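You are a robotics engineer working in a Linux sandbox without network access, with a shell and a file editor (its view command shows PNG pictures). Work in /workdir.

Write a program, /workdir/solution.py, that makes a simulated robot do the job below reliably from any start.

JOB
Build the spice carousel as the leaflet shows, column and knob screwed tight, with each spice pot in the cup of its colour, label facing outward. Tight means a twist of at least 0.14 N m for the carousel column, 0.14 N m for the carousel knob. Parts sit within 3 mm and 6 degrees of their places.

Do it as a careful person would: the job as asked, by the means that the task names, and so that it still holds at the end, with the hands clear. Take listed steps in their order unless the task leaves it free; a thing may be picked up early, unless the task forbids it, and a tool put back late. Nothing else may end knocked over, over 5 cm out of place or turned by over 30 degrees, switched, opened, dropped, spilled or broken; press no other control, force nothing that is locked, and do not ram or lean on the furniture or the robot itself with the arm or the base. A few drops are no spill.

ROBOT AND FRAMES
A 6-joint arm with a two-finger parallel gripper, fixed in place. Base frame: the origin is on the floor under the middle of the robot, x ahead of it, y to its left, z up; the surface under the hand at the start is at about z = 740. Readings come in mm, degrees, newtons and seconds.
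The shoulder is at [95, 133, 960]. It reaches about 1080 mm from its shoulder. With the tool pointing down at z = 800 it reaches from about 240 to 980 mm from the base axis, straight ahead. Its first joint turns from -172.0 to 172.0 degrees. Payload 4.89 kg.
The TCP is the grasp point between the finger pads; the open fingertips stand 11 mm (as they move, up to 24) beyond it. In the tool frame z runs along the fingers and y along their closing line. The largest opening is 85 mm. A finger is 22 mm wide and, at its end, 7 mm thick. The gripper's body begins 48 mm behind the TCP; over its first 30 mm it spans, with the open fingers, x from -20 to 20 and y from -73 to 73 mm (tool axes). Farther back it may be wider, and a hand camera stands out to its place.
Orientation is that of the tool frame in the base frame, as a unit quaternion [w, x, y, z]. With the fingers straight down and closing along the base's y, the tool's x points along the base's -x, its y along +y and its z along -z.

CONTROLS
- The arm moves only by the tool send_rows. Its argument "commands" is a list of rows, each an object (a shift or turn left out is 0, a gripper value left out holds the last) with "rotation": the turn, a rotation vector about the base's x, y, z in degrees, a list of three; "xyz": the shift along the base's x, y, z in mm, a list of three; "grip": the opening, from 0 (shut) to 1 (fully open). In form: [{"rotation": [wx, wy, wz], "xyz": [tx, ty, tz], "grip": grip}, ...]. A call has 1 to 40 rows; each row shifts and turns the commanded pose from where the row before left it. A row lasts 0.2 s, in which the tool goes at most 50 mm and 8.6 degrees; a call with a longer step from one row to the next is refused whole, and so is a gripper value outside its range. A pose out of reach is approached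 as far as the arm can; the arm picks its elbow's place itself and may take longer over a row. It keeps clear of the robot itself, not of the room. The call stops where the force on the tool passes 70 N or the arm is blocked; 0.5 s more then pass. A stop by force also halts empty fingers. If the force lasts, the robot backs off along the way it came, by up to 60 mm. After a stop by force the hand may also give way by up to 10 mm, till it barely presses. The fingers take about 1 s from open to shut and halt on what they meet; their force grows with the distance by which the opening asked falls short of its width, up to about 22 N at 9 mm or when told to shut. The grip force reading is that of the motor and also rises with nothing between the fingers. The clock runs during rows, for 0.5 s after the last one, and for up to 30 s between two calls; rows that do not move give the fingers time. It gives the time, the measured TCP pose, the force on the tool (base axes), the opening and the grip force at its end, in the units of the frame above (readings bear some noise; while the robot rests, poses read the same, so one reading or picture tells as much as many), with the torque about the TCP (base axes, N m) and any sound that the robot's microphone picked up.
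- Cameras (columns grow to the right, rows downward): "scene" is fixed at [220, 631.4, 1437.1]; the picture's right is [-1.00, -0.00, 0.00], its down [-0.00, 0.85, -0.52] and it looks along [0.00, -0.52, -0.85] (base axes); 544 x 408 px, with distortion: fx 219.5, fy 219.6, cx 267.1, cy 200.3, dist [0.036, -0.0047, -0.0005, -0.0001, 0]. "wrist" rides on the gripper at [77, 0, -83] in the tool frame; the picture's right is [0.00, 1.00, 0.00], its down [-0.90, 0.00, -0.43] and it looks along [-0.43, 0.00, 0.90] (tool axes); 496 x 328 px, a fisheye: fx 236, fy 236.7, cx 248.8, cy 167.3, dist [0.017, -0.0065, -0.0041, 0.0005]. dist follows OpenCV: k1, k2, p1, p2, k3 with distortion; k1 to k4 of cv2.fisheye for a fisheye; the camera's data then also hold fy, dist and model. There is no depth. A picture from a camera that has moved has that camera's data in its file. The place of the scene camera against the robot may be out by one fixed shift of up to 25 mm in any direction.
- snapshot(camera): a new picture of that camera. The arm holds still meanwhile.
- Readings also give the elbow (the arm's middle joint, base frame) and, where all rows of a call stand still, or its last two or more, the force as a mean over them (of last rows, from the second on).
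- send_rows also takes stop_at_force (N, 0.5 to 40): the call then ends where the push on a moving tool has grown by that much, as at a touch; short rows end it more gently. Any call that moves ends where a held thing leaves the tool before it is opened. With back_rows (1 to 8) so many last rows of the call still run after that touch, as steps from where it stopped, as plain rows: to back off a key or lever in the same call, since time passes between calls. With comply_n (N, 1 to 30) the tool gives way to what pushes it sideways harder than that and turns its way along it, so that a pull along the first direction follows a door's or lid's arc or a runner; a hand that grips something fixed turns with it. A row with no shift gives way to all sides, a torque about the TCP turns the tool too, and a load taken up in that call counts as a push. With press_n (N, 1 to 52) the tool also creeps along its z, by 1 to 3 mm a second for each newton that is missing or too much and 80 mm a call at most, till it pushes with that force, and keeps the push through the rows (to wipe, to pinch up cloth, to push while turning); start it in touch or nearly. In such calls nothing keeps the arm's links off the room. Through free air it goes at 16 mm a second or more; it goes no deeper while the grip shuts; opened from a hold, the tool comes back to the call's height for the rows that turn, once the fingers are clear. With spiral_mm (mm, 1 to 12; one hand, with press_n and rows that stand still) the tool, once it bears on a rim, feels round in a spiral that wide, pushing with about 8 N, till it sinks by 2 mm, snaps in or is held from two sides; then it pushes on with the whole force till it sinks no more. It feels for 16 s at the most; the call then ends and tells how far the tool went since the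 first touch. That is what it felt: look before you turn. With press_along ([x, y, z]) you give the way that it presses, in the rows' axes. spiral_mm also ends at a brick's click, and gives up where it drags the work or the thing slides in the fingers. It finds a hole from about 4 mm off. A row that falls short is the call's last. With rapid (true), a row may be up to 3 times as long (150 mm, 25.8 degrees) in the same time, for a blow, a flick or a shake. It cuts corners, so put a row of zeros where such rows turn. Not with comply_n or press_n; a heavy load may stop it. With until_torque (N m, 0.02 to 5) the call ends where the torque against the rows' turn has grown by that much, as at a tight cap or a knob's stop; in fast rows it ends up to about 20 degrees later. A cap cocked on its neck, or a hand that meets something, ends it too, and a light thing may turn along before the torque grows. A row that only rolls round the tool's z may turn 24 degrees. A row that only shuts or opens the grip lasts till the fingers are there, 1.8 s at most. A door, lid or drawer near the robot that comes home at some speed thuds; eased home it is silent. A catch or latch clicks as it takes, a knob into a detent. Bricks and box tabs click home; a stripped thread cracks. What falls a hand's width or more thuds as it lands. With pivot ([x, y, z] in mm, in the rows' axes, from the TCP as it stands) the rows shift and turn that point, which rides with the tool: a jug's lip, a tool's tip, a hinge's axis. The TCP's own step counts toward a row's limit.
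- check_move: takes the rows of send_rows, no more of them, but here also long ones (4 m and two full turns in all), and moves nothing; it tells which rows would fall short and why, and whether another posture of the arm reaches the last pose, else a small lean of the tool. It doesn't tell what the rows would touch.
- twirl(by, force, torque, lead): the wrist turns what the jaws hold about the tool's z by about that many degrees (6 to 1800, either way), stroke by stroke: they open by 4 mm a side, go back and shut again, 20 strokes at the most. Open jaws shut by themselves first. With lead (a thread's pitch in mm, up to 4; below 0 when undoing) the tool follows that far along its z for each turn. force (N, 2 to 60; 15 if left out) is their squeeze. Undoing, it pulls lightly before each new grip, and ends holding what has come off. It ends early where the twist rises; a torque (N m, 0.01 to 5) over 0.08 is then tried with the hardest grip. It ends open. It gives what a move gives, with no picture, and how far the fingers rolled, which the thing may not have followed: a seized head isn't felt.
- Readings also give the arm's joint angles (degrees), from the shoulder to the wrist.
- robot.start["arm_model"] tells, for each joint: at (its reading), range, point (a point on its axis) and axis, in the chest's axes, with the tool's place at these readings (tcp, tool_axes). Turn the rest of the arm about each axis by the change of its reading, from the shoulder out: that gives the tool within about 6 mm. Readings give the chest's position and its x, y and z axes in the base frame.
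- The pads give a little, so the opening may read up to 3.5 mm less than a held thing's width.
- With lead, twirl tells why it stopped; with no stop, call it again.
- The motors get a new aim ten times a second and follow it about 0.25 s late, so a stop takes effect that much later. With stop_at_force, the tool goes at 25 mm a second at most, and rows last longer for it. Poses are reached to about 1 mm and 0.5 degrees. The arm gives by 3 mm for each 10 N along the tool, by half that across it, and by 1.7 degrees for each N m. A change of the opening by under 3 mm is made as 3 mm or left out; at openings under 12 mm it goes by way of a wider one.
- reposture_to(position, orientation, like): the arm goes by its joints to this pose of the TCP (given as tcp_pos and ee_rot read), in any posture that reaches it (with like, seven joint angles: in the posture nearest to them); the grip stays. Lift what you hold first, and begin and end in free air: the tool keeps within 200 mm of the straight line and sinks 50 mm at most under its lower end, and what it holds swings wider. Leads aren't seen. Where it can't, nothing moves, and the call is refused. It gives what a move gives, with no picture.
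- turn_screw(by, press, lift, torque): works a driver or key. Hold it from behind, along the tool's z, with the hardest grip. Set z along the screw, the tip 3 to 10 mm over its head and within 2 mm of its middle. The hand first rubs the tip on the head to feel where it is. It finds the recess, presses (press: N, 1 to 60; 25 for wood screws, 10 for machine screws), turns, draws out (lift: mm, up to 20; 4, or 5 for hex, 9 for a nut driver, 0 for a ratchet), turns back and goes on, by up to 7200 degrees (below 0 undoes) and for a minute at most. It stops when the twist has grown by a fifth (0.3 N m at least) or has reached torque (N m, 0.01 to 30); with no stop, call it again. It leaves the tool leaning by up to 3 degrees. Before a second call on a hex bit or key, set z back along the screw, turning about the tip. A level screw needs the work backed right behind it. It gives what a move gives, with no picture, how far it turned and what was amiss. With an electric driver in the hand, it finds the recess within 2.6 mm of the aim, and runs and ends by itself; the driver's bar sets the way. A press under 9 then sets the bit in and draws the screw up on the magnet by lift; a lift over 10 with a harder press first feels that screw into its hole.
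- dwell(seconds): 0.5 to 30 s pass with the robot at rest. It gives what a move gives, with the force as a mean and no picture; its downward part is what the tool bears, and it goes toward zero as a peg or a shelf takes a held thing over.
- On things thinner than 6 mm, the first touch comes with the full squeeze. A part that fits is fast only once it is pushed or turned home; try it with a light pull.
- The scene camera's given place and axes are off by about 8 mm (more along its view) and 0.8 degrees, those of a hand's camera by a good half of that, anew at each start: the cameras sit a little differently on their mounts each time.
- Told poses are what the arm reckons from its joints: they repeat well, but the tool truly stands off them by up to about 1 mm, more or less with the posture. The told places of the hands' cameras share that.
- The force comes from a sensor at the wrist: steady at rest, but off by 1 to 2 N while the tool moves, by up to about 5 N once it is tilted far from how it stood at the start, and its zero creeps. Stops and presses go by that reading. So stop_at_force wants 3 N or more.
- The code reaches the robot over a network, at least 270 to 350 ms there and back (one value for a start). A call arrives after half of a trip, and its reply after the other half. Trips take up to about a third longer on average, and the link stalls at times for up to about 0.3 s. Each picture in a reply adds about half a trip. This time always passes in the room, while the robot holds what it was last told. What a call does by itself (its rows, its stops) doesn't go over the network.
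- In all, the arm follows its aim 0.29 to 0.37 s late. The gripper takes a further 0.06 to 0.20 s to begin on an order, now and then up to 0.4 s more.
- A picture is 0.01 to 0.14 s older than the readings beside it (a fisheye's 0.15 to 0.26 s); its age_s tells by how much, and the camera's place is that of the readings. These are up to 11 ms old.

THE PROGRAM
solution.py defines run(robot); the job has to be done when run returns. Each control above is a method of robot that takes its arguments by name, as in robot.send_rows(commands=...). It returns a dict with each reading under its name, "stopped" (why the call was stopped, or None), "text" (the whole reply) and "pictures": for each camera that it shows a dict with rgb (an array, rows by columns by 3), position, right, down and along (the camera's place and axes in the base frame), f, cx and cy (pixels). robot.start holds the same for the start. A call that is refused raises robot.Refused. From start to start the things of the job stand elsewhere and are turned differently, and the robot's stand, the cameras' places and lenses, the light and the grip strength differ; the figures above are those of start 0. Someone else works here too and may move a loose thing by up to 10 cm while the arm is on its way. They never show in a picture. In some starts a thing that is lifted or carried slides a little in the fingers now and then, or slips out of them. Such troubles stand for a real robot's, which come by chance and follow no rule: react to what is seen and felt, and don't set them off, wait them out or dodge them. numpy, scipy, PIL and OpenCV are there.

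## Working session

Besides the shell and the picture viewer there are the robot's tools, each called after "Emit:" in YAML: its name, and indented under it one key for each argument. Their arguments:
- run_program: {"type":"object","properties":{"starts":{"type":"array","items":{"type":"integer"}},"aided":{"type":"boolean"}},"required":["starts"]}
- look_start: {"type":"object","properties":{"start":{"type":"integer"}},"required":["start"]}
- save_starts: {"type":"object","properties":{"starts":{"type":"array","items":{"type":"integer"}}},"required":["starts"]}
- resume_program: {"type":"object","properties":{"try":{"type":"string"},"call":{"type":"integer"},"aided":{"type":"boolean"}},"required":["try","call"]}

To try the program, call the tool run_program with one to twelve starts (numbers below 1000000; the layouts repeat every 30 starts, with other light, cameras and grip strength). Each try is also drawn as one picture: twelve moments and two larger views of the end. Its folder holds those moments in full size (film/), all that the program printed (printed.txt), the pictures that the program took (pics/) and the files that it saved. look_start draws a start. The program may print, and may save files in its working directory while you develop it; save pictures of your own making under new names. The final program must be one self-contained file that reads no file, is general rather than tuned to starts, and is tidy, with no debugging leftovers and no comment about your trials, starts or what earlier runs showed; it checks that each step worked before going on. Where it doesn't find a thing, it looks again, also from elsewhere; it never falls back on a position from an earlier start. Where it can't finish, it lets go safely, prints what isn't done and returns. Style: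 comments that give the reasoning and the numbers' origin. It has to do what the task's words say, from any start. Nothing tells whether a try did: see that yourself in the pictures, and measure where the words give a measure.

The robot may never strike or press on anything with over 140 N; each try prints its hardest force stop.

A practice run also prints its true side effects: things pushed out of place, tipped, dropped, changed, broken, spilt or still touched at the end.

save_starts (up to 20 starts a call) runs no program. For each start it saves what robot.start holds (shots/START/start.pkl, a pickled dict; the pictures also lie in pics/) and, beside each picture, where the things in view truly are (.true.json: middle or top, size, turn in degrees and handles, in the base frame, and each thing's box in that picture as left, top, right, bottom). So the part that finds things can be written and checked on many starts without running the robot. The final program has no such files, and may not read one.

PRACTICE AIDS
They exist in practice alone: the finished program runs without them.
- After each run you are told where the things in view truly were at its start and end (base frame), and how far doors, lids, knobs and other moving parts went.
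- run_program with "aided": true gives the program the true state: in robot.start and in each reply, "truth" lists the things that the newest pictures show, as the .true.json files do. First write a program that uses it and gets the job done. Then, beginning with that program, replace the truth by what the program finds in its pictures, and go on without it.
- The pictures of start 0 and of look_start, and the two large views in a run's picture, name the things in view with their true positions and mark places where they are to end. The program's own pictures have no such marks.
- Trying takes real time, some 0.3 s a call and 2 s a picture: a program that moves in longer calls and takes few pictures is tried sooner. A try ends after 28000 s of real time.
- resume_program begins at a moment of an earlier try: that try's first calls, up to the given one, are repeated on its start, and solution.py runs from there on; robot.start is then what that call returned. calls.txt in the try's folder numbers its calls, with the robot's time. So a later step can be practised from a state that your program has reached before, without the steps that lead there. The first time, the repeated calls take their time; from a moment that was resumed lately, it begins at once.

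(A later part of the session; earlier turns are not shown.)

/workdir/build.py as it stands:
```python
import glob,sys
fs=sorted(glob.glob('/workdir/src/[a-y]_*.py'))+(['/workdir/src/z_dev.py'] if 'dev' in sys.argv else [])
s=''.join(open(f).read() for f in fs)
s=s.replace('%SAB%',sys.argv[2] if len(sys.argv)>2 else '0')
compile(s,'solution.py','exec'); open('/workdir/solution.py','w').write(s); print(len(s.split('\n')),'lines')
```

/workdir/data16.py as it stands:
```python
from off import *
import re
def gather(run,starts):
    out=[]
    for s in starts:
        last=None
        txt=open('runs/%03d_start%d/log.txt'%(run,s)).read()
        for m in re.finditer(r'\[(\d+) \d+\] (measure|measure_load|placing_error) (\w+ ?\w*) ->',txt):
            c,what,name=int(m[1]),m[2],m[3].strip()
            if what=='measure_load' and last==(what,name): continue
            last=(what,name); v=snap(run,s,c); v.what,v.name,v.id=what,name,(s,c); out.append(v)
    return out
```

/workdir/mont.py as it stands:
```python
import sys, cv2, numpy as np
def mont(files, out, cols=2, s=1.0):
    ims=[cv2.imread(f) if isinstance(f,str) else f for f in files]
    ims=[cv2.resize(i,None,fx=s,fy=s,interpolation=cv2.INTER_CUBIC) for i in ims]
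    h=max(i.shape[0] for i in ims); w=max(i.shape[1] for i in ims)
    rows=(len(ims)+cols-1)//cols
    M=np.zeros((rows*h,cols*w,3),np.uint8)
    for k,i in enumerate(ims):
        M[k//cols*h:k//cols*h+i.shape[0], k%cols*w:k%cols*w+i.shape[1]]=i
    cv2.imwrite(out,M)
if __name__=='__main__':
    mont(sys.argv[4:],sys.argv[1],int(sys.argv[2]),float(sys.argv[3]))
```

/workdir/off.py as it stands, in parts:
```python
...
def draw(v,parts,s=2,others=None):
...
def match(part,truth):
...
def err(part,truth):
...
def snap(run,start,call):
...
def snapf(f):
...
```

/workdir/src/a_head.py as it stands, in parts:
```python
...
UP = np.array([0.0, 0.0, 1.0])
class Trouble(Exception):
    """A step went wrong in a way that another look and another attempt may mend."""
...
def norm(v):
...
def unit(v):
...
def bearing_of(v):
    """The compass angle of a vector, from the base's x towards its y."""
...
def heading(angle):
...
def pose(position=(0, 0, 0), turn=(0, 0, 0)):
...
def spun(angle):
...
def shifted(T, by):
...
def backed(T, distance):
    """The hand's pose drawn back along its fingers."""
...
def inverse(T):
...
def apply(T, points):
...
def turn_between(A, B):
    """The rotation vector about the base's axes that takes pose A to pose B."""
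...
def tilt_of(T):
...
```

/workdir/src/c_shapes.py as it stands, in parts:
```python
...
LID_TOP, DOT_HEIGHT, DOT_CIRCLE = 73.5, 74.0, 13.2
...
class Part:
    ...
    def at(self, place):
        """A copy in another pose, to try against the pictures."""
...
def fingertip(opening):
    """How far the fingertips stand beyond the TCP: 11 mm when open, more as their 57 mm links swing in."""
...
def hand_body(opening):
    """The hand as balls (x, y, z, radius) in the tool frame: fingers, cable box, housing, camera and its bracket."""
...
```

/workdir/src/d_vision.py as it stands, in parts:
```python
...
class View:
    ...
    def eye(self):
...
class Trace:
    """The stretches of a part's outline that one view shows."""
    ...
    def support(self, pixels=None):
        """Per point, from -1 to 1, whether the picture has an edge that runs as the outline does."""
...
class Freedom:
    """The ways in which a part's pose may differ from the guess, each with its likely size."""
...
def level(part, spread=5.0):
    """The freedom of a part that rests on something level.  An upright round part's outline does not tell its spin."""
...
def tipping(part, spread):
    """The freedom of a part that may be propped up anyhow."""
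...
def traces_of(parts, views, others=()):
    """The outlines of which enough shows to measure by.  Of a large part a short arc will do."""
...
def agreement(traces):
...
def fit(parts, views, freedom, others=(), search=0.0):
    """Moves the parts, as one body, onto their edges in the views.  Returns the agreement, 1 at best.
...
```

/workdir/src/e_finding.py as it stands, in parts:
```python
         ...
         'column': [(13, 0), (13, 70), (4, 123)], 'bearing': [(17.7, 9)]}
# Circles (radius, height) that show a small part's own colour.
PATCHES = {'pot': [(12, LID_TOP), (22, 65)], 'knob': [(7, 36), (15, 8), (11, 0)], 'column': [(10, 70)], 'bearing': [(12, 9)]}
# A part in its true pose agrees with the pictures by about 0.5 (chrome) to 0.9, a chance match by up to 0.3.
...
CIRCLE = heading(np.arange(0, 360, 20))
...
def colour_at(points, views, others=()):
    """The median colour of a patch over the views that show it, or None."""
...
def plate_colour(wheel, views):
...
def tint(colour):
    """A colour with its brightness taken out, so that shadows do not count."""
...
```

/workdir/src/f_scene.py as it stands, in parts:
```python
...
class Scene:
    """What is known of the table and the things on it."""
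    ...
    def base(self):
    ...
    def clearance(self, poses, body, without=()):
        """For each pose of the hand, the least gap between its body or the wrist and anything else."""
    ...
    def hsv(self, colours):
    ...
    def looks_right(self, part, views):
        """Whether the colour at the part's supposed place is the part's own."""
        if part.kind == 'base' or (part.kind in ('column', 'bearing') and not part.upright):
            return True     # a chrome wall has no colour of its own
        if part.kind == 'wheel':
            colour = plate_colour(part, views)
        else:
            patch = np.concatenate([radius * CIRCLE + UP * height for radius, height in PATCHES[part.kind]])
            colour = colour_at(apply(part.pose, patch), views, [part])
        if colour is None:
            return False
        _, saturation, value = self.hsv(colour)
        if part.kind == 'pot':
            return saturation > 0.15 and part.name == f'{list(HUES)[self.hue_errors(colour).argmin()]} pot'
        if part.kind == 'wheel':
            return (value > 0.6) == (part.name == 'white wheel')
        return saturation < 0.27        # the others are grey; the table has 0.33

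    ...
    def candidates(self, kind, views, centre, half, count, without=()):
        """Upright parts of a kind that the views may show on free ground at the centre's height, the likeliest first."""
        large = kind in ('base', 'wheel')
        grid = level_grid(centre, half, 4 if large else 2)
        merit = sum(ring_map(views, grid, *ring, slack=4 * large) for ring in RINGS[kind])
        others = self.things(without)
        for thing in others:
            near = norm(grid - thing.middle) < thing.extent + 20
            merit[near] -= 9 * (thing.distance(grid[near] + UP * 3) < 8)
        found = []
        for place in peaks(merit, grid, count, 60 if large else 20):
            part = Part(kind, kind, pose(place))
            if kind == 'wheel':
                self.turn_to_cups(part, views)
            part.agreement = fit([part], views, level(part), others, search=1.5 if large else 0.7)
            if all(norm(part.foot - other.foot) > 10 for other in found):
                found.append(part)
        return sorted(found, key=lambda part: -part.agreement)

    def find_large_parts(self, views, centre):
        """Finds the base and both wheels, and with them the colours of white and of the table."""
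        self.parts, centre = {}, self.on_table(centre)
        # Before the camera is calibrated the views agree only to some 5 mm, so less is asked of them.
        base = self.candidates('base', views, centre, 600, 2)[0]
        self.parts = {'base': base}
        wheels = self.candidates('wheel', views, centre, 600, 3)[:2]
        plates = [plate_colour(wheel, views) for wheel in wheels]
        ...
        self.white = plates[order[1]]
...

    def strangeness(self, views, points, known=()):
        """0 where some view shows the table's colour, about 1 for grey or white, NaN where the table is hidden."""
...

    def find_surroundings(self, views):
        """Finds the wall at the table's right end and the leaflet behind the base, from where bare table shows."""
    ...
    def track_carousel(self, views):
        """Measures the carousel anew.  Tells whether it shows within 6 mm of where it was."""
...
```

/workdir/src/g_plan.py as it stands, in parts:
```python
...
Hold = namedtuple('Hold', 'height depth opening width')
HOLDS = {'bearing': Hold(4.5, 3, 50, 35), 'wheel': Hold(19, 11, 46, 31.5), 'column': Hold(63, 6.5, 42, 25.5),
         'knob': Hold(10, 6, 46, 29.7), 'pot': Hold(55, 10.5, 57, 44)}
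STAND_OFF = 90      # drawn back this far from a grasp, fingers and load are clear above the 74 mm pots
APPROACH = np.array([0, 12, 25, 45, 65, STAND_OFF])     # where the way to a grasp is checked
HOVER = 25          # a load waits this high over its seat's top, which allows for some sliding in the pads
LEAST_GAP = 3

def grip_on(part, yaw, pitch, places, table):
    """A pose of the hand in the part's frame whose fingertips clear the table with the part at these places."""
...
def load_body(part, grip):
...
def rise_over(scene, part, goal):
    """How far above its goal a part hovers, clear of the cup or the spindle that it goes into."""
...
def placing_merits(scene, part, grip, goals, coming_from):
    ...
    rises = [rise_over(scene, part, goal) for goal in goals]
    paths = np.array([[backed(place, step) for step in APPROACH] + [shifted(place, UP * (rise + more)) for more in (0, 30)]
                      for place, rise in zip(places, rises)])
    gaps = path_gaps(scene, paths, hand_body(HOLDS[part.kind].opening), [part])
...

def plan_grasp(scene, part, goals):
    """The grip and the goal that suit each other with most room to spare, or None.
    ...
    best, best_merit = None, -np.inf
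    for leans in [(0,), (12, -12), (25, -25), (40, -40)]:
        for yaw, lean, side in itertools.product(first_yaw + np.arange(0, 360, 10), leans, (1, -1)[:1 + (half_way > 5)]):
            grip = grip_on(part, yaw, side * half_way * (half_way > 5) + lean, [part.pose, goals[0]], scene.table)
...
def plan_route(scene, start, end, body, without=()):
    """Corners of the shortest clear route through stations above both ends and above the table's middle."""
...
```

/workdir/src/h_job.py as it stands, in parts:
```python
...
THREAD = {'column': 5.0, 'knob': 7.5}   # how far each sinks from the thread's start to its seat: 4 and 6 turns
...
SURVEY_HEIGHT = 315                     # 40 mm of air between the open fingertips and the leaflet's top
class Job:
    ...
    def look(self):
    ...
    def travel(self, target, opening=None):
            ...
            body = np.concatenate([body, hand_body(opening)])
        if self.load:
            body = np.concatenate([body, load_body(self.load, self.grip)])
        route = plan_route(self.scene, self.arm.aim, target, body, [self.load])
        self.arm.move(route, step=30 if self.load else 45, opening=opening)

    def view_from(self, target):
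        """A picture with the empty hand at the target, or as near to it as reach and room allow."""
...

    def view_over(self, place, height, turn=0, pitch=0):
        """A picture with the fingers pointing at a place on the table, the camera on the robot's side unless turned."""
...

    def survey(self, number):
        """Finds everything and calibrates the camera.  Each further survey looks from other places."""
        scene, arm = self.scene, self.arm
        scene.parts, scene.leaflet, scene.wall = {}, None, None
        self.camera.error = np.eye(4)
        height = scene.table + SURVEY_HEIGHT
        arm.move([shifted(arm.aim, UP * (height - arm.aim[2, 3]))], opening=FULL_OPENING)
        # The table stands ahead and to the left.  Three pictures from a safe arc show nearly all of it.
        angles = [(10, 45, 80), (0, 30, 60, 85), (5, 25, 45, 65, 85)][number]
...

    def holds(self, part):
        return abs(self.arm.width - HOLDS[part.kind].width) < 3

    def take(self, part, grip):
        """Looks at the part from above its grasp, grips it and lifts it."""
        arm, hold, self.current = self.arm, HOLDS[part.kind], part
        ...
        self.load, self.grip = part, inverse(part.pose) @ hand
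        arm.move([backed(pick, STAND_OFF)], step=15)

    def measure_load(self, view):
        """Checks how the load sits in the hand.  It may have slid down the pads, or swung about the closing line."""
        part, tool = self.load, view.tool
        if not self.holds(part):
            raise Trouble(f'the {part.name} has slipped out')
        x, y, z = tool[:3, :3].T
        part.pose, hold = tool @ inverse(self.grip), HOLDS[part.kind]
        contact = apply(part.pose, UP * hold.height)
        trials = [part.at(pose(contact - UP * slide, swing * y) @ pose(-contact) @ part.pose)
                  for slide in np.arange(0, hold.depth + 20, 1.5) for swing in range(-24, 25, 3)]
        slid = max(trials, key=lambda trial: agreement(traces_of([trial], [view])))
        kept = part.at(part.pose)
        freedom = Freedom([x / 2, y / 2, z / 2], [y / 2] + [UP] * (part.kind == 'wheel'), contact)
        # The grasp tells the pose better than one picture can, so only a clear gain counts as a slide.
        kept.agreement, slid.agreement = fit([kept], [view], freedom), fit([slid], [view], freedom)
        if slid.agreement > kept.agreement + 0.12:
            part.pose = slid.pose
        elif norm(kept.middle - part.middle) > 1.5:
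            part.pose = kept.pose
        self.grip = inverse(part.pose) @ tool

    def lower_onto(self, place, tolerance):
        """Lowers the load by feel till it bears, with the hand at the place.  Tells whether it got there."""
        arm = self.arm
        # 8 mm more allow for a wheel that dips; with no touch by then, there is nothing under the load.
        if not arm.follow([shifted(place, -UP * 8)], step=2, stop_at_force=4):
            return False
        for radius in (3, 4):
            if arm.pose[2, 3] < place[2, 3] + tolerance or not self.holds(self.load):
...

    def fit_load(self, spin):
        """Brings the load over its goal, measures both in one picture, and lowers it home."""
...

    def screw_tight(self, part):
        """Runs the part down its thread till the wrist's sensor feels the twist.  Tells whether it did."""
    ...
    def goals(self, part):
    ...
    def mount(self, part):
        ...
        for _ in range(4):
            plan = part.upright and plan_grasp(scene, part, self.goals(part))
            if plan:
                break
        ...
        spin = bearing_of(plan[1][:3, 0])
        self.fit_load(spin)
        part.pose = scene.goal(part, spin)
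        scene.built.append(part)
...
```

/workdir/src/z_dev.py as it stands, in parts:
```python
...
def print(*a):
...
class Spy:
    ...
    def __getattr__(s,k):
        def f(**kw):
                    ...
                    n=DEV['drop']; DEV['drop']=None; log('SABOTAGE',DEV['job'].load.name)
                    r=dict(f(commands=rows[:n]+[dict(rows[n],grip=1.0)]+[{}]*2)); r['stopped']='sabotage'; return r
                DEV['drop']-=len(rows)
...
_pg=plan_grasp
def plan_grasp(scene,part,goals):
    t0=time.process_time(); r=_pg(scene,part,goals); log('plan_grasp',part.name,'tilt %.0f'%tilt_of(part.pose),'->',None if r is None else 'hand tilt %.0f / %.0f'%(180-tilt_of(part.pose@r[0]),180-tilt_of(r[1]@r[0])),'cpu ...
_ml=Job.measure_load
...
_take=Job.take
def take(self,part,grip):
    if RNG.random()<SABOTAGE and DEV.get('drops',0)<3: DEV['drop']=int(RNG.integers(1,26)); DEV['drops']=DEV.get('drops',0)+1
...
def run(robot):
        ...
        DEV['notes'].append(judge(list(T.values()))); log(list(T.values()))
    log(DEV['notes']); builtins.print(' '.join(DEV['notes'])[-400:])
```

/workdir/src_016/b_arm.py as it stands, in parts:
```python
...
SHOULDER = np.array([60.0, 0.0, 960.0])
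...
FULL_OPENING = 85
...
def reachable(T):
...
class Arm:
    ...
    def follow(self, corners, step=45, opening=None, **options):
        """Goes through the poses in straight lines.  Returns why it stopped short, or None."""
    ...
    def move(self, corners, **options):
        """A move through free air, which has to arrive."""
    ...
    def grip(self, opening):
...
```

```bash
cd /workdir && python3 - <<'E'
def sub(f,a,b,n=1):
    s=open(f).read(); assert s.count(a)>=1,(f,a); open(f,'w').write(s.replace(a,b) if n==0 else s.replace(a,b,n))
F='src/f_scene.py'
sub(F,"""            part.agreement = fit([part], views, level(part), others, search=1.5 if large else 0.7)
""","""            part.agreement = fit([part], views, level(part), others, search=1.5 if large else 0.7)
            # A glimpse of an arc proves little: any straight edge matches it.
            part.agreement *= min(1, sum(trace.share for trace in traces_of([part], views, others)))
""")
s=open(F).read(); a=s.index("        # Before the camera is calibrated"); b=s.index("    def strangeness")
s=s[:a]+'''        # Before the camera is calibrated the views agree only to some 10 mm, so less is asked of them.
        wheels = [wheel for wheel in self.candidates('wheel', views, centre, 600, 4) if wheel.agreement > 0.3][:2]
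        plates = [plate_colour(wheel, views) for wheel in wheels]
        if len(wheels) < 2 or any(plate is None for plate in plates):
            raise Trouble('the wheels were not found')
        order = np.argsort([plate.sum() for plate in plates])
        self.white = plates[order[1]]
        for name, k in zip(('black wheel', 'white wheel'), order):
            wheels[k].name = name
            self.parts[name] = wheels[k]
        bases = [base for base in self.candidates('base', views, centre, 600, 4)
                 if base.agreement > 0.25 and self.looks_right(base, views)]
        if not bases:
            raise Trouble('the base was not found')
        self.parts['base'], self.built = bases[0], bases[:1]
        self.wood = tint(colour_at(self.base.foot + 100 * CIRCLE, views))

'''+s[b:]
open(F,'w').write(s)
sub(F,"if part.kind == 'base' or (part.kind in ('column', 'bearing') and not part.upright):","if part.kind in ('column', 'bearing') and not part.upright:")
sub('src/e_finding.py',"""PATCHES = {'pot': [(12, LID_TOP), (22, 65)], 'knob': [(7, 36), (15, 8), (11, 0)], 'column': [(10, 70)], 'bearing': [(12, 9)]}""",
"""PATCHES = {'base': [(40, 8), (65, 8)], 'pot': [(12, LID_TOP), (22, 65)], 'knob': [(7, 36), (15, 8), (11, 0)],
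           'column': [(10, 70)], 'bearing': [(12, 9)]}""")
sub('src/e_finding.py',"show a small part's own colour","show a part's own colour")
G='src/g_plan.py'
sub(G,"'pot': Hold(55, 10.5, 57, 44)","'pot': Hold(44, 15, 57, 44)")
sub(G,"""HOVER = 25          # a load waits this high over its seat's top, which allows for some sliding in the pads
""","""SLIDE = 45          # the deepest grip, a pot's, lets its load sink this far before it is lost
HOVER = SLIDE + 5   # a load waits this high over its seat's top
""")
sub(G,"""    for leans in [(0,), (12, -12), (25, -25), (40, -40)]:
""","""    for leans in [(0,)] + [(12, -12), (25, -25), (40, -40)] * may_lean:
""")
sub(G,"def plan_grasp(scene, part, goals):","def plan_grasp(scene, part, goals, may_lean=True):")
sub(G,"""            paths = np""","""            paths = np""") if False else None
sub(G,"""for step in APPROACH] + [shifted(place, UP * (rise + more)) for more in (0, 30)]
""","""for step in APPROACH] + [shifted(place, UP * rise)]
""")
H='src/h_job.py'
sub(H,"""        if self.load:
            body = np.concatenate([body, load_body(self.load, self.grip)])
        route = plan_route(self.scene, self.arm.aim, target, body, [self.load])
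""","""        if self.load:       # with room for it to slide down the pads on the way
            load = load_body(self.load, self.grip)
            down = -SLIDE * unit(self.arm.aim[2, :3] + target[2, :3])
            body = np.concatenate([body, load, load + [*down / 2, 0], load + [*down, 0]])
        route = plan_route(self.scene, self.arm.aim, target, body, [self.load])
""")
s=open(H).read()
a=s.index("    def survey(self, number):"); b=s.index("        # The table stands ahead")
s=s[:a]+'''    def survey(self, number):
        """Finds everything and calibrates the camera.  Each further survey looks from other places."""
        scene, arm = self.scene, self.arm
        height = scene.table + SURVEY_HEIGHT
        arm.move([self.within_reach(shifted(arm.aim, UP * (height - arm.aim[2, 3])))], opening=FULL_OPENING)
        scene.parts, scene.built, scene.leaflet, scene.wall = {}, [], None, None
        self.camera.error = np.eye(4)
'''+s[b:]
a=s.index("    def view_from(self, target):"); b=s.index("    def view_over(")
s=s[:a]+'''    def within_reach(self, target):
        """A pose of the open hand, drawn towards the middle of the work as far as reach and room demand."""
        hub = SHOULDER + 520 * heading(bearing_of(self.scene.base.foot - SHOULDER) if self.scene.built else 45)
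        for share in np.arange(0, 1.01, 0.04):
            near = shifted(target, share * (hub - target[:3, 3]) * [1, 1, 0])
            if reachable(near) and self.scene.clearance(near[None], hand_body(FULL_OPENING))[0] > 20:
                return near
        raise Trouble('there is no room to look')

    def view_from(self, target):
        self.travel(self.within_reach(target), FULL_OPENING)
        return self.look()

'''+s[b:]
a=s.index("    def holds(self, part):"); b=s.index("    def take(")
s=s[:a]+'''    def holds(self, part):
        """Whether the jaws stand at the part's width, or at that of its narrower top after a slide."""
        return -6 < self.arm.width - HOLDS[part.kind].width < 3.5

'''+s[b:]
a=s.index("    def measure_load(self, view):"); b=s.index("    def lower_onto(")
s=s[:a]+'''    def measure_load(self, view):
        """Checks how the load sits in the hand.  It may have slid down the pads, or swung about the closing line."""
        part, tool = self.load, view.tool
        if not self.holds(part):
            raise Trouble(f'the {part.name} has slipped out')
        x, y, z = tool[:3, :3].T
        part.pose, hold = tool @ inverse(self.grip), HOLDS[part.kind]
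        contact = apply(tool, UP * (fingertip(hold.width) - hold.depth))

        def fitted(trial, spread, search):
            turns = [spread * y] + [UP] * (part.kind == 'wheel')
            trial.agreement = fit([trial], [view], Freedom([spread * x, y / 2, spread * z], turns, contact), (), search)
            return trial
        best = kept = fitted(part.at(part.pose), 0.5, 0)
        if kept.agreement < 0.8:
            swings = [pose(contact, swing * y) @ pose(-contact) for swing in range(-90, 91, 5)]
            trials = [part.at(swing @ shifted(part.pose, slide * z))
                      for swing in swings for slide in np.arange(0, min(SLIDE, part.height), 2)]
            trials.sort(key=lambda trial: -agreement(traces_of([trial], [view])))
            best = max((fitted(trial, 2, 3) for trial in trials[:6]), key=lambda trial: trial.agreement)
        # The grasp tells the pose better than one picture can, so only a clear gain counts as a slide.
        if best.agreement > kept.agreement + 0.15:
            part.pose = best.pose
        elif norm(kept.middle - part.middle) > 1.5:
            part.pose = kept.pose
        self.grip = inverse(part.pose) @ tool

'''+s[b:]
a=s.index("    def fit_load(self, spin):"); b=s.index("    def screw_tight(")
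s=s[:a]+'''    def fit_load(self, spin, planned_grip):
        """Brings the load over its goal, measures both in one picture, and lowers it home."""
        scene, arm, part = self.scene, self.arm, self.load

        def check_grip():
            # A slide is made up for on the way down, but screwing needs the whole grip, square to the thread.
            swing, slide = norm(self.grip[:3, 2] - planned_grip[:3, 2]), norm(self.grip[:3, 3] - planned_grip[:3, 3])
            if math.degrees(swing) > 5 or (part.kind in THREAD and slide > 4):
                raise Trouble(f'the {part.name} has shifted in the fingers')
        for _ in range(4):
            check_grip()
            goal = scene.goal(part, spin)
            rise = UP * rise_over(scene, part, goal)
            hover = shifted(goal @ self.grip, rise)
            self.travel(hover)
            view = self.look()
            self.measure_load(view)
            check_grip()
            # A wheel in the hand hides the carousel; the picture after the step before has to do.
            if part.kind != 'wheel' and not scene.track_carousel([view]):
                raise Trouble('the carousel is not where it was')
            place = scene.goal(part, spin) @ self.grip
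            if norm((place - hover)[:2, 3]) > 6 or norm(turn_between(place, hover)) > 6:
                continue
            # A thread starts only 5 mm below its stud's top; a cup or spindle has the part by 5 mm short of home.
            seat, tolerance = shifted(place, UP * THREAD.get(part.kind, 0)), 2.5 if part.kind in THREAD else 5
            if (not arm.follow([shifted(place, rise - UP * (HOVER - 7))], step=5, stop_at_force=4)
                    and self.lower_onto(seat, tolerance)):
                return
            arm.move([shifted(arm.pose, UP * (hover[2, 3] - arm.pose[2, 3]))], step=10)
        raise Trouble(f'the {part.name} does not go home')

'''+s[b:]
s=s.replace("self.fit_load(spin)\n","self.fit_load(spin, plan[0])\n")
s=s.replace("""        arm.move([backed(pick, STAND_OFF)], step=15)
""","""        arm.move([backed(pick, STAND_OFF)], step=15)
        self.measure_load(self.look())
""")
s=s.replace('"""Looks at the part from above its grasp, grips it and lifts it."""','"""Looks at the part from above its grasp, grips it, lifts it and looks again."""')
s=s.replace("""            plan = part.upright and plan_grasp(scene, part, self.goals(part))
""","""            # The wrist can only screw what it holds along its own axis.
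            plan = part.upright and plan_grasp(scene, part, self.goals(part), may_lean=part.kind not in THREAD)
""")
open(H,'w').write(s)
sub('src/z_dev.py',"def plan_grasp(scene,part,goals):\n    t0=time.process_time(); r=_pg(scene,part,goals)","def plan_grasp(scene,part,goals,**k):\n    t0=time.process_time(); r=_pg(scene,part,goals,**k)")
sub('src/z_dev.py',"r=dict(f(commands=rows[:n]+[dict(rows[n],grip=1.0)]+[{}]*2))","r=dict(f(commands=rows[:n]+[dict(rows[n],grip=1.0)]+[{}]*3))")
sub('src/z_dev.py',"' '.join(DEV['notes'])[-400:]","' '.join(DEV['notes'][:-1])[-420:]+' '+DEV['notes'][-1][:90]")
E
python3 build.py dev
cat > t2.py <<'E'
from off import *
from data16 import gather
for c in (236,239,245):
    v=snap(20,53,c); j=object.__new__(Job); j.load=v.load; j.arm=type('A',(),{'width':v.opening})
    j.grip=grip_on(v.load,0,0,[pose(UP*740)],740); t0=time.time(); j.measure_load(v); print(c,(j.load.middle-match(j.load,v.truth)['centre']).round(1),tilt_of(j.load.pose),match(j.load,v.truth)['tilt'],time.time()-t0)
from collections import defaultdict
R=defaultdict(list)
HOLDS['pot']=Hold(55,10.5,57,44)
for v in gather(16,range(40,52)):
    if v.what=='measure_load':
        j=object.__new__(Job); j.load,j.grip=v.load,v.grip.copy(); j.arm=type('A',(),{'width':v.opening}); g=j.grip.copy()
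        j.measure_load(v); d=inverse(g)@j.grip
        if norm(d[:3,3])>.1: print(v.id,v.name,'%.0f/%.0f'%(norm(d[:3,3]),norm(turn_between(g,j.grip))))
E
cat > t.py <<'E'
from off import *
for d in sorted(glob.glob('runs/016_*')+glob.glob('runs/020_*')):
    fs=sorted(glob.glob(d+'/snap_*.pkl')); V=[snapf(f) for f in fs[:3]]; cam=V[0].camera
    for v in V: v.camera=cam
    cam.error=np.eye(4); sc=Scene()
    try: sc.find_large_parts(V,SHOULDER+520*heading(45)); sc.find_surroundings(V)
    except Trouble as e: print(d,e); continue
    T=sum([v.truth for v in V],[])
    print(d[-7:],[(round(float(p.agreement),2),err(p,T)) for p in sc.parts.values()],sc.hsv(colour_at(apply(sc.base.pose,50*CIRCLE+UP*8),V)).round(2))
E
python3 t2.py & python3 t.py; wait
```

```text
1859 lines
start40 [(0.85, '5.9/179'), (0.83, '6.5/90'), (0.83, '7.1')] [2.2354e+02 3.0000e-02 3.2000e-01]
start41 [(0.88, '1.2/180'), (0.86, '0.2/90'), (0.82, '1.0')] [2.3131e+02 5.0000e-02 3.5000e-01]
start42 [(0.81, '2.2/-180'), (0.78, '2.0/90'), (0.75, '3.4')] [2.0562e+02 3.0000e-02 3.4000e-01]
start43 [(0.81, '0.7/180'), (0.8, '2.7/90'), (0.77, '2.4')] [2.6997e+02 2.0000e-02 3.4000e-01]
start44 [(0.81, '5.8/180'), (0.8, '6.1/90'), (0.78, '5.6')] [1.9928e+02 3.0000e-02 3.3000e-01]
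start45 [(0.87, '1.0/180'), (0.84, '1.3/90'), (0.84, '1.1')] [2.1303e+02 6.0000e-02 3.4000e-01]
start46 [(0.87, '2.1/-179'), (0.83, '3.2/90'), (0.85, '1.9')] [2.1475e+02 6.0000e-02 3.7000e-01]
start47 [(0.87, '4.2/180'), (0.85, '5.4/90'), (0.89, '5.7')] [2.1569e+02 5.0000e-02 3.0000e-01]
start48 [(0.72, '5.8/-91'), (0.72, '5.7/90'), (0.64, '5.8')] [2.2469e+02 6.0000e-02 3.5000e-01]
start49 [(0.79, '2.2/179'), (0.76, '5.8/88'), (0.66, '2.9')] [2.1865e+02 5.0000e-02 3.3000e-01]
start50 [(0.82, '3.7/-179'), (0.83, '4.8/90'), (0.79, '4.8')] [2.1029e+02 5.0000e-02 3.3000e-01]
start51 [(0.74, '10.7/-0'), (0.75, '10.5/90'), (0.7, '10.7')] [2.3574e+02 6.0000e-02 3.6000e-01]
start52 [(0.63, '8.0/180'), (0.61, '10.5/88'), (0.47, '4.7')] [2.1191e+02 6.0000e-02 3.3000e-01]
start53 [(0.86, '6.7/180'), (0.82, '6.5/90'), (0.8, '6.7')] [1.8436e+02 1.0000e-02 2.6000e-01]
start54 [(0.78, '3.5/179'), (0.71, '4.6/90'), (0.59, '6.6')] [2.0914e+02 5.0000e-02 3.3000e-01]
236 [-12.   25.7  18.3] 0.478491237598108 69 0.6925563812255859
239 [ -0.9  10.6 -14. ] 22.933208895948354 67 0.7500934600830078
245 [-14.4  -1.6  26.7] 11.825155609754507 44 0.7362539768218994
(48, 257) white wheel 2/1
(50, 122) green pot 3/0
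```

```bash
cd /workdir && python3 - <<'E'
H='src/h_job.py'
s=open(H).read()
s=s.replace("""            swings = [pose(contact, swing * y) @ pose(-contact) for swing in range(-90, 91, 5)]
""","""            # It may hang from anywhere between the pads' middle and the fingertips.
            swings = [pose(contact + lower * z, swing * y) @ pose(-contact)
                      for swing in range(-90, 91, 5) for lower in np.arange(0, hold.depth + 1, 3)]
""").replace("np.arange(0, min(SLIDE, part.height), 2)]","np.arange(0, part.height - hold.height + 1, 3)]")
open(H,'w').write(s)
E
python3 t2.py
```

```text
236 [-1.9  7.9 -0.6] 47.50368685564971 69 1.7846543788909912
239 [-0.1  8.1  0.1] 47.500015633353854 67 1.6969289779663086
245 [-16.5  -2.5   2.5] 6.4576958175882995 44 1.7171251773834229
(48, 257) white wheel 2/1
(49, 180) knob 16/47
(50, 122) green pot 3/0
```

```bash
cd /workdir && cat > t.py <<'E'
from off import *
from data16 import gather
ims=[]
v=snap(20,53,239); j=object.__new__(Job); j.load=p=v.load; j.arm=type('A',(),{'width':v.opening})
j.grip=grip_on(v.load,0,0,[pose(UP*740)],740); j.measure_load(v); ims.append(draw(v,[p],3)[380:900,500:1000]); print(agreement(traces_of([p],[v])))
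t=match(p,v.truth); q=p.at(pose(t['centre'],67*v.tool[:3,1]*np.sign(turn_between(np.eye(4),p.pose@spun(-bearing_of(p.pose[:3,0])))@v.tool[:3,1]))@pose(-UP*36.75))
print(q.pose[:3,2],p.pose[:3,2]); print(fit([q],[v],tipping(q,1)),q.middle-t['centre'],tilt_of(q.pose)); ims.append(draw(v,[q],3)[380:900,500:1000])
v=snap(16,49,180); j.load=p=v.load; j.grip=v.grip.copy(); j.arm.width=v.opening; k=p.at(v.tool@inverse(v.grip)); print(agreement(traces_of([k],[v])))
ims.append(draw(v,[k],3)[380:900,500:1000]); j.measure_load(v);print(agreement(traces_of([p],[v])),traces_of([p],[v])[0].share); 
cv2.imwrite('o.png',np.hstack(ims))
E
python3 t.py
```

```text
0.7144302757438523
[-0.30601376  0.86814437  0.39074408] [-0.25015593  0.69354175  0.67559001]
0.7471335831207602 [0.48211656 0.08120447 0.3468017 ] 67.17110805069265
0.4139325859893928
0.6350340271704564 0.6287878787878788
```

View /workdir/o.png

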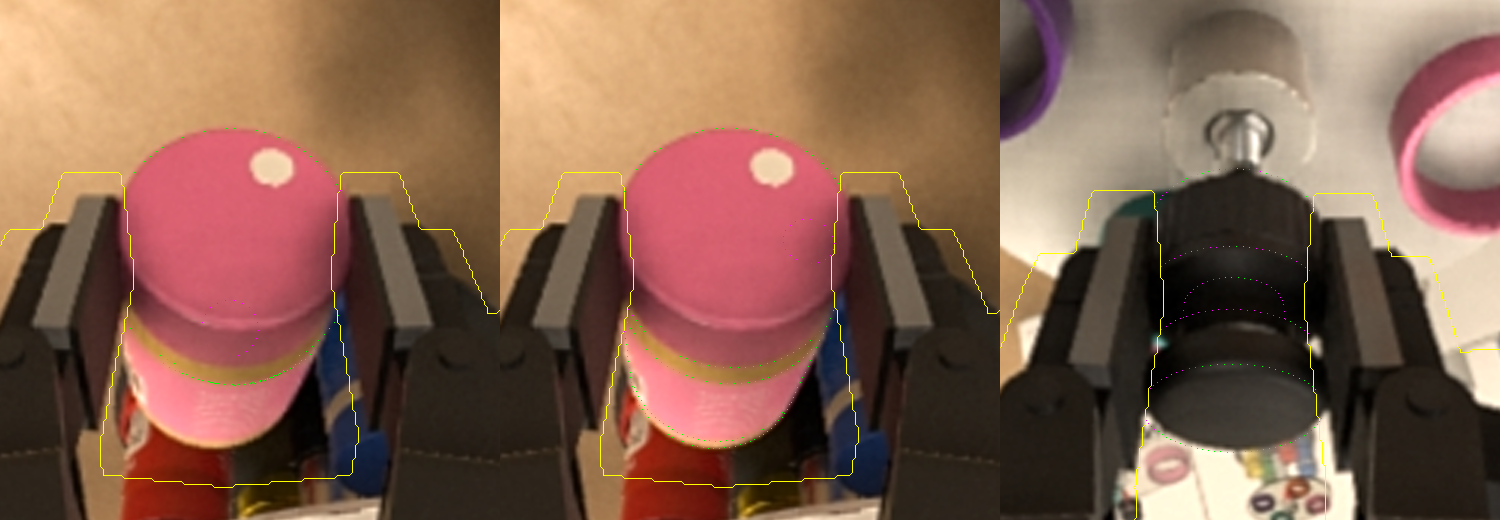

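```bash
cd /workdir && python3 - <<'E'
H='src/h_job.py'
s=open(H).read()
a=s.index("        best = kept = fitted("); b=s.index("        self.grip = inverse(part.pose) @ tool\n")
s=s[:a]+'''
        def swung(angle):
            """The best fit at about that swing, hanging from anywhere between the pads' middle and their ends."""
            trials = [part.at(pose(contact + lower * z, angle * y) @ pose(slide * z - contact) @ part.pose)
                      for lower in range(0, int(hold.depth) + 1, 3) for slide in np.arange(0, part.height - hold.height, 2)]
            trial = fitted(max(trials, key=lambda trial: agreement(traces_of([trial], [view]))), 1.5, 2)
            # The grasp tells the pose better than one picture can, so a change has to gain the more, the larger it is.
            trial.agreement -= 0.15 + abs(angle) / 400
            return trial
        kept = fitted(part.at(part.pose), 0.5, 0)
        others = [swung(angle) for angle in range(-90, 91, 5)] if kept.agreement < 0.8 else []
        best = max([kept] + others, key=lambda trial: trial.agreement)
        if best is not kept or norm(kept.middle - part.middle) > 1.5:
            part.pose = best.pose
'''+s[b:]
open(H,'w').write(s)
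E
python3 t2.py
```

```text
236 [-12.   25.7  18.3] 0.478491237598108 69 2.211749792098999
239 [-0.1  8.2  0.2] 47.50463731699655 67 2.2516446113586426
245 [-16.5  -2.6   2.4] 6.455423837647224 44 2.255634069442749
(48, 257) white wheel 2/1
(50, 122) green pot 3/0
```

```bash
cd /workdir && cat > t.py <<'E'
from off import *
for run,s,c in ((20,53,236),(20,53,239),(16,49,180)):
    v=snap(run,s,c); part=v.load; tool=v.tool; hold=HOLDS[part.kind]; view=v
    grip=grip_on(part,0,0,[pose(UP*740)],740) if run==20 else v.grip
    x,y,z=tool[:3,:3].T; part.pose=tool@inverse(grip); contact = apply(tool, UP * (fingertip(hold.width) - hold.depth))
    def fitted(trial, spread, search):
        trial.agreement = fit([trial], [view], Freedom([spread * x, y / 2, spread * z], [spread*y], contact), (), search); return trial
    def sup(t): 
        T=traces_of([t],[view]); return T[0].support() if T else np.zeros(1)
    k=fitted(part.at(part.pose),.5,0); out=['kept %.2f %d'%(k.agreement,(sup(k)-.35).sum())]
    for angle in range(-90,91,10):
        trials = [part.at(pose(contact + lower * z, angle * y) @ pose(slide * z - contact) @ part.pose) for lower in range(0, int(hold.depth) + 1, 3) for slide in np.arange(0, part.height - hold.height, 2)]
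        t=fitted(max(trials,key=lambda t:(sup(t)-.35).sum()),1.5,2); out.append('%d:%.2f %d'%(angle,t.agreement,(sup(t)-.35).sum()))
    print(' | '.join(out))
E
python3 t.py
```

```text
kept 0.52 17 | -90:0.29 -10 | -80:0.28 -14 | -70:0.42 16 | -60:0.44 19 | -50:0.69 54 | -40:0.56 18 | -30:0.58 20 | -20:0.47 12 | -10:0.49 16 | 0:0.55 27 | 10:0.50 22 | 20:0.31 -7 | 30:0.24 -32 | 40:0.28 -21 | 50:0.29 -14 | 60:0.25 -27 | 70:0.32 -9 | 80:0.32 -9 | 90:0.25 -40
kept -0.02 -35 | -90:0.40 9 | -80:0.38 7 | -70:0.52 39 | -60:0.52 36 | -50:0.71 57 | -40:0.62 23 | -30:0.63 24 | -20:0.46 11 | -10:0.35 0 | 0:0.26 -11 | 10:0.19 -23 | 20:0.17 -28 | 30:0.17 -30 | 40:0.16 -56 | 50:-0.00 -87 | 60:0.06 -80 | 70:0.16 -54 | 80:0.14 -75 | 90:0.16 -66
kept 0.45 18 | -90:0.19 -29 | -80:0.19 -28 | -70:0.25 -14 | -60:0.33 -1 | -50:0.50 11 | -40:0.53 15 | -30:0.21 -20 | -20:0.36 1 | -10:0.42 11 | 0:0.49 26 | 10:0.32 -6 | 20:0.27 -19 | 30:0.24 -30 | 40:0.19 -35 | 50:0.10 -56 | 60:0.08 -62 | 70:0.20 -31 | 80:0.20 -29 | 90:0.18 -28
```

```bash
cd /workdir && python3 - <<'E'
H='src/h_job.py'
s=open(H).read()
a=s.index("        def fitted(trial, spread, search):"); b=s.index("        self.grip = inverse(part.pose) @ tool\n")
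s=s[:a]+'''        def fitted(trial, spread, search):
            turns = [spread * y] + [UP] * (part.kind == 'wheel')
            fit([trial], [view], Freedom([spread * x, y / 2, spread * z], turns, contact), search=search)
            return trial

        def evidence(trial):
            """Outline points that lie on edges, less the third of all that would by chance."""
            return (Trace(trial, view).support() - 0.35).sum()

        def swung(angle):
            """The best fit at about that swing, hanging from anywhere between the pads' middle and their ends."""
            trials = [part.at(pose(contact + lower * z, angle * y) @ pose(slide * z - contact) @ part.pose)
                      for lower in np.arange(0, hold.depth + 1, 3) for slide in np.arange(0, min(SLIDE, part.height), 2)]
            return fitted(max(trials, key=evidence), 1.5, 2)
        best = kept = fitted(part.at(part.pose), 0.5, 0)
        trace = Trace(kept, view)
        if agreement([trace]) < 0.8:
            # The grasp tells the pose better than one picture can, so a change has to gain the more, the larger it is.
            trials = [(swung(angle), 0.12 + abs(angle) / 600) for angle in range(-90, 91, 6)] + [(kept, 0)]
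            best = max(trials, key=lambda trial: evidence(trial[0]) - trial[1] * len(trace.points))[0]
        if best is not kept or norm(kept.middle - part.middle) > 1.5:
            part.pose = best.pose
'''+s[b:]
open(H,'w').write(s)
E
python3 t2.py
cat > t.py <<'E'
# simulated slides: pretend the grasp was higher/lower than it was
from data16 import *
HOLDS['pot']=Hold(55,10.5,57,44)
from collections import defaultdict
R=defaultdict(list); rng=np.random.default_rng(0)
for v in gather(16,range(40,46)):
    if v.what=='measure_load':
        j=object.__new__(Job); j.load=v.load; j.arm=type('A',(),{'width':v.opening}); g=v.grip.copy()
        d=rng.choice([3,5,8] if v.load.kind!='pot' else [4,8,15]); a=rng.choice([0,0,8,-8])
        j.grip=backed(g,-d)@pose(UP*12,(0,a,0))@pose(-UP*12)
        j.measure_load(v); e=inverse(g)@j.grip
        R[v.load.kind].append('%d,%d>%.0f/%.0f'%(d,a,norm(apply(inverse(g),np.zeros(3))-apply(inverse(j.grip),np.zeros(3))),norm(turn_between(g,j.grip))))
for k in R: print(k,*R[k])
E
python3 t.py
```

```text
236 [-1.9  7.5 -0.6] 48.222074508452785 69 3.3207037448883057
239 [ 1.7  3.1 -7.5] 51.43288259816042 67 3.3285834789276123
245 [0.3 3.  0.8] 46.82047060701786 44 3.305403709411621
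(48, 257) white wheel 2/2
(50, 122) green pot 3/0
bearing 8,8>1/3 3,0>2/0 5,8>2/4 5,-8>2/2 5,-8>3/2 5,0>1/0 8,0>2/3
wheel 5,0>0/0 3,-8>1/0 8,8>0/0 3,-8>0/0 5,0>0/0 5,0>1/0 5,-8>1/1
column 3,0>3/0 5,-8>1/0 5,8>1/0 8,0>1/1 8,8>1/1 8,-8>2/0
pot 15,0>8/4 4,-8>0/0 4,8>2/1 4,0>1/1 4,8>1/0 8,8>1/0 4,8>1/0
knob 3,0>3/0
```

```bash
cd /workdir && sed -i 's/for slide in np.arange(0, min(SLIDE, part.height), 2)\]/for slide in np.arange(-6, min(SLIDE, part.height), 2)]/' src/h_job.py && python3 t2.py | tail -3; python3 build.py dev
```

```text
245 [0.3 3.  0.8] 46.82047060701786 44 3.459883451461792
(48, 257) white wheel 2/2
(50, 122) green pot 3/0
1865 lines
```

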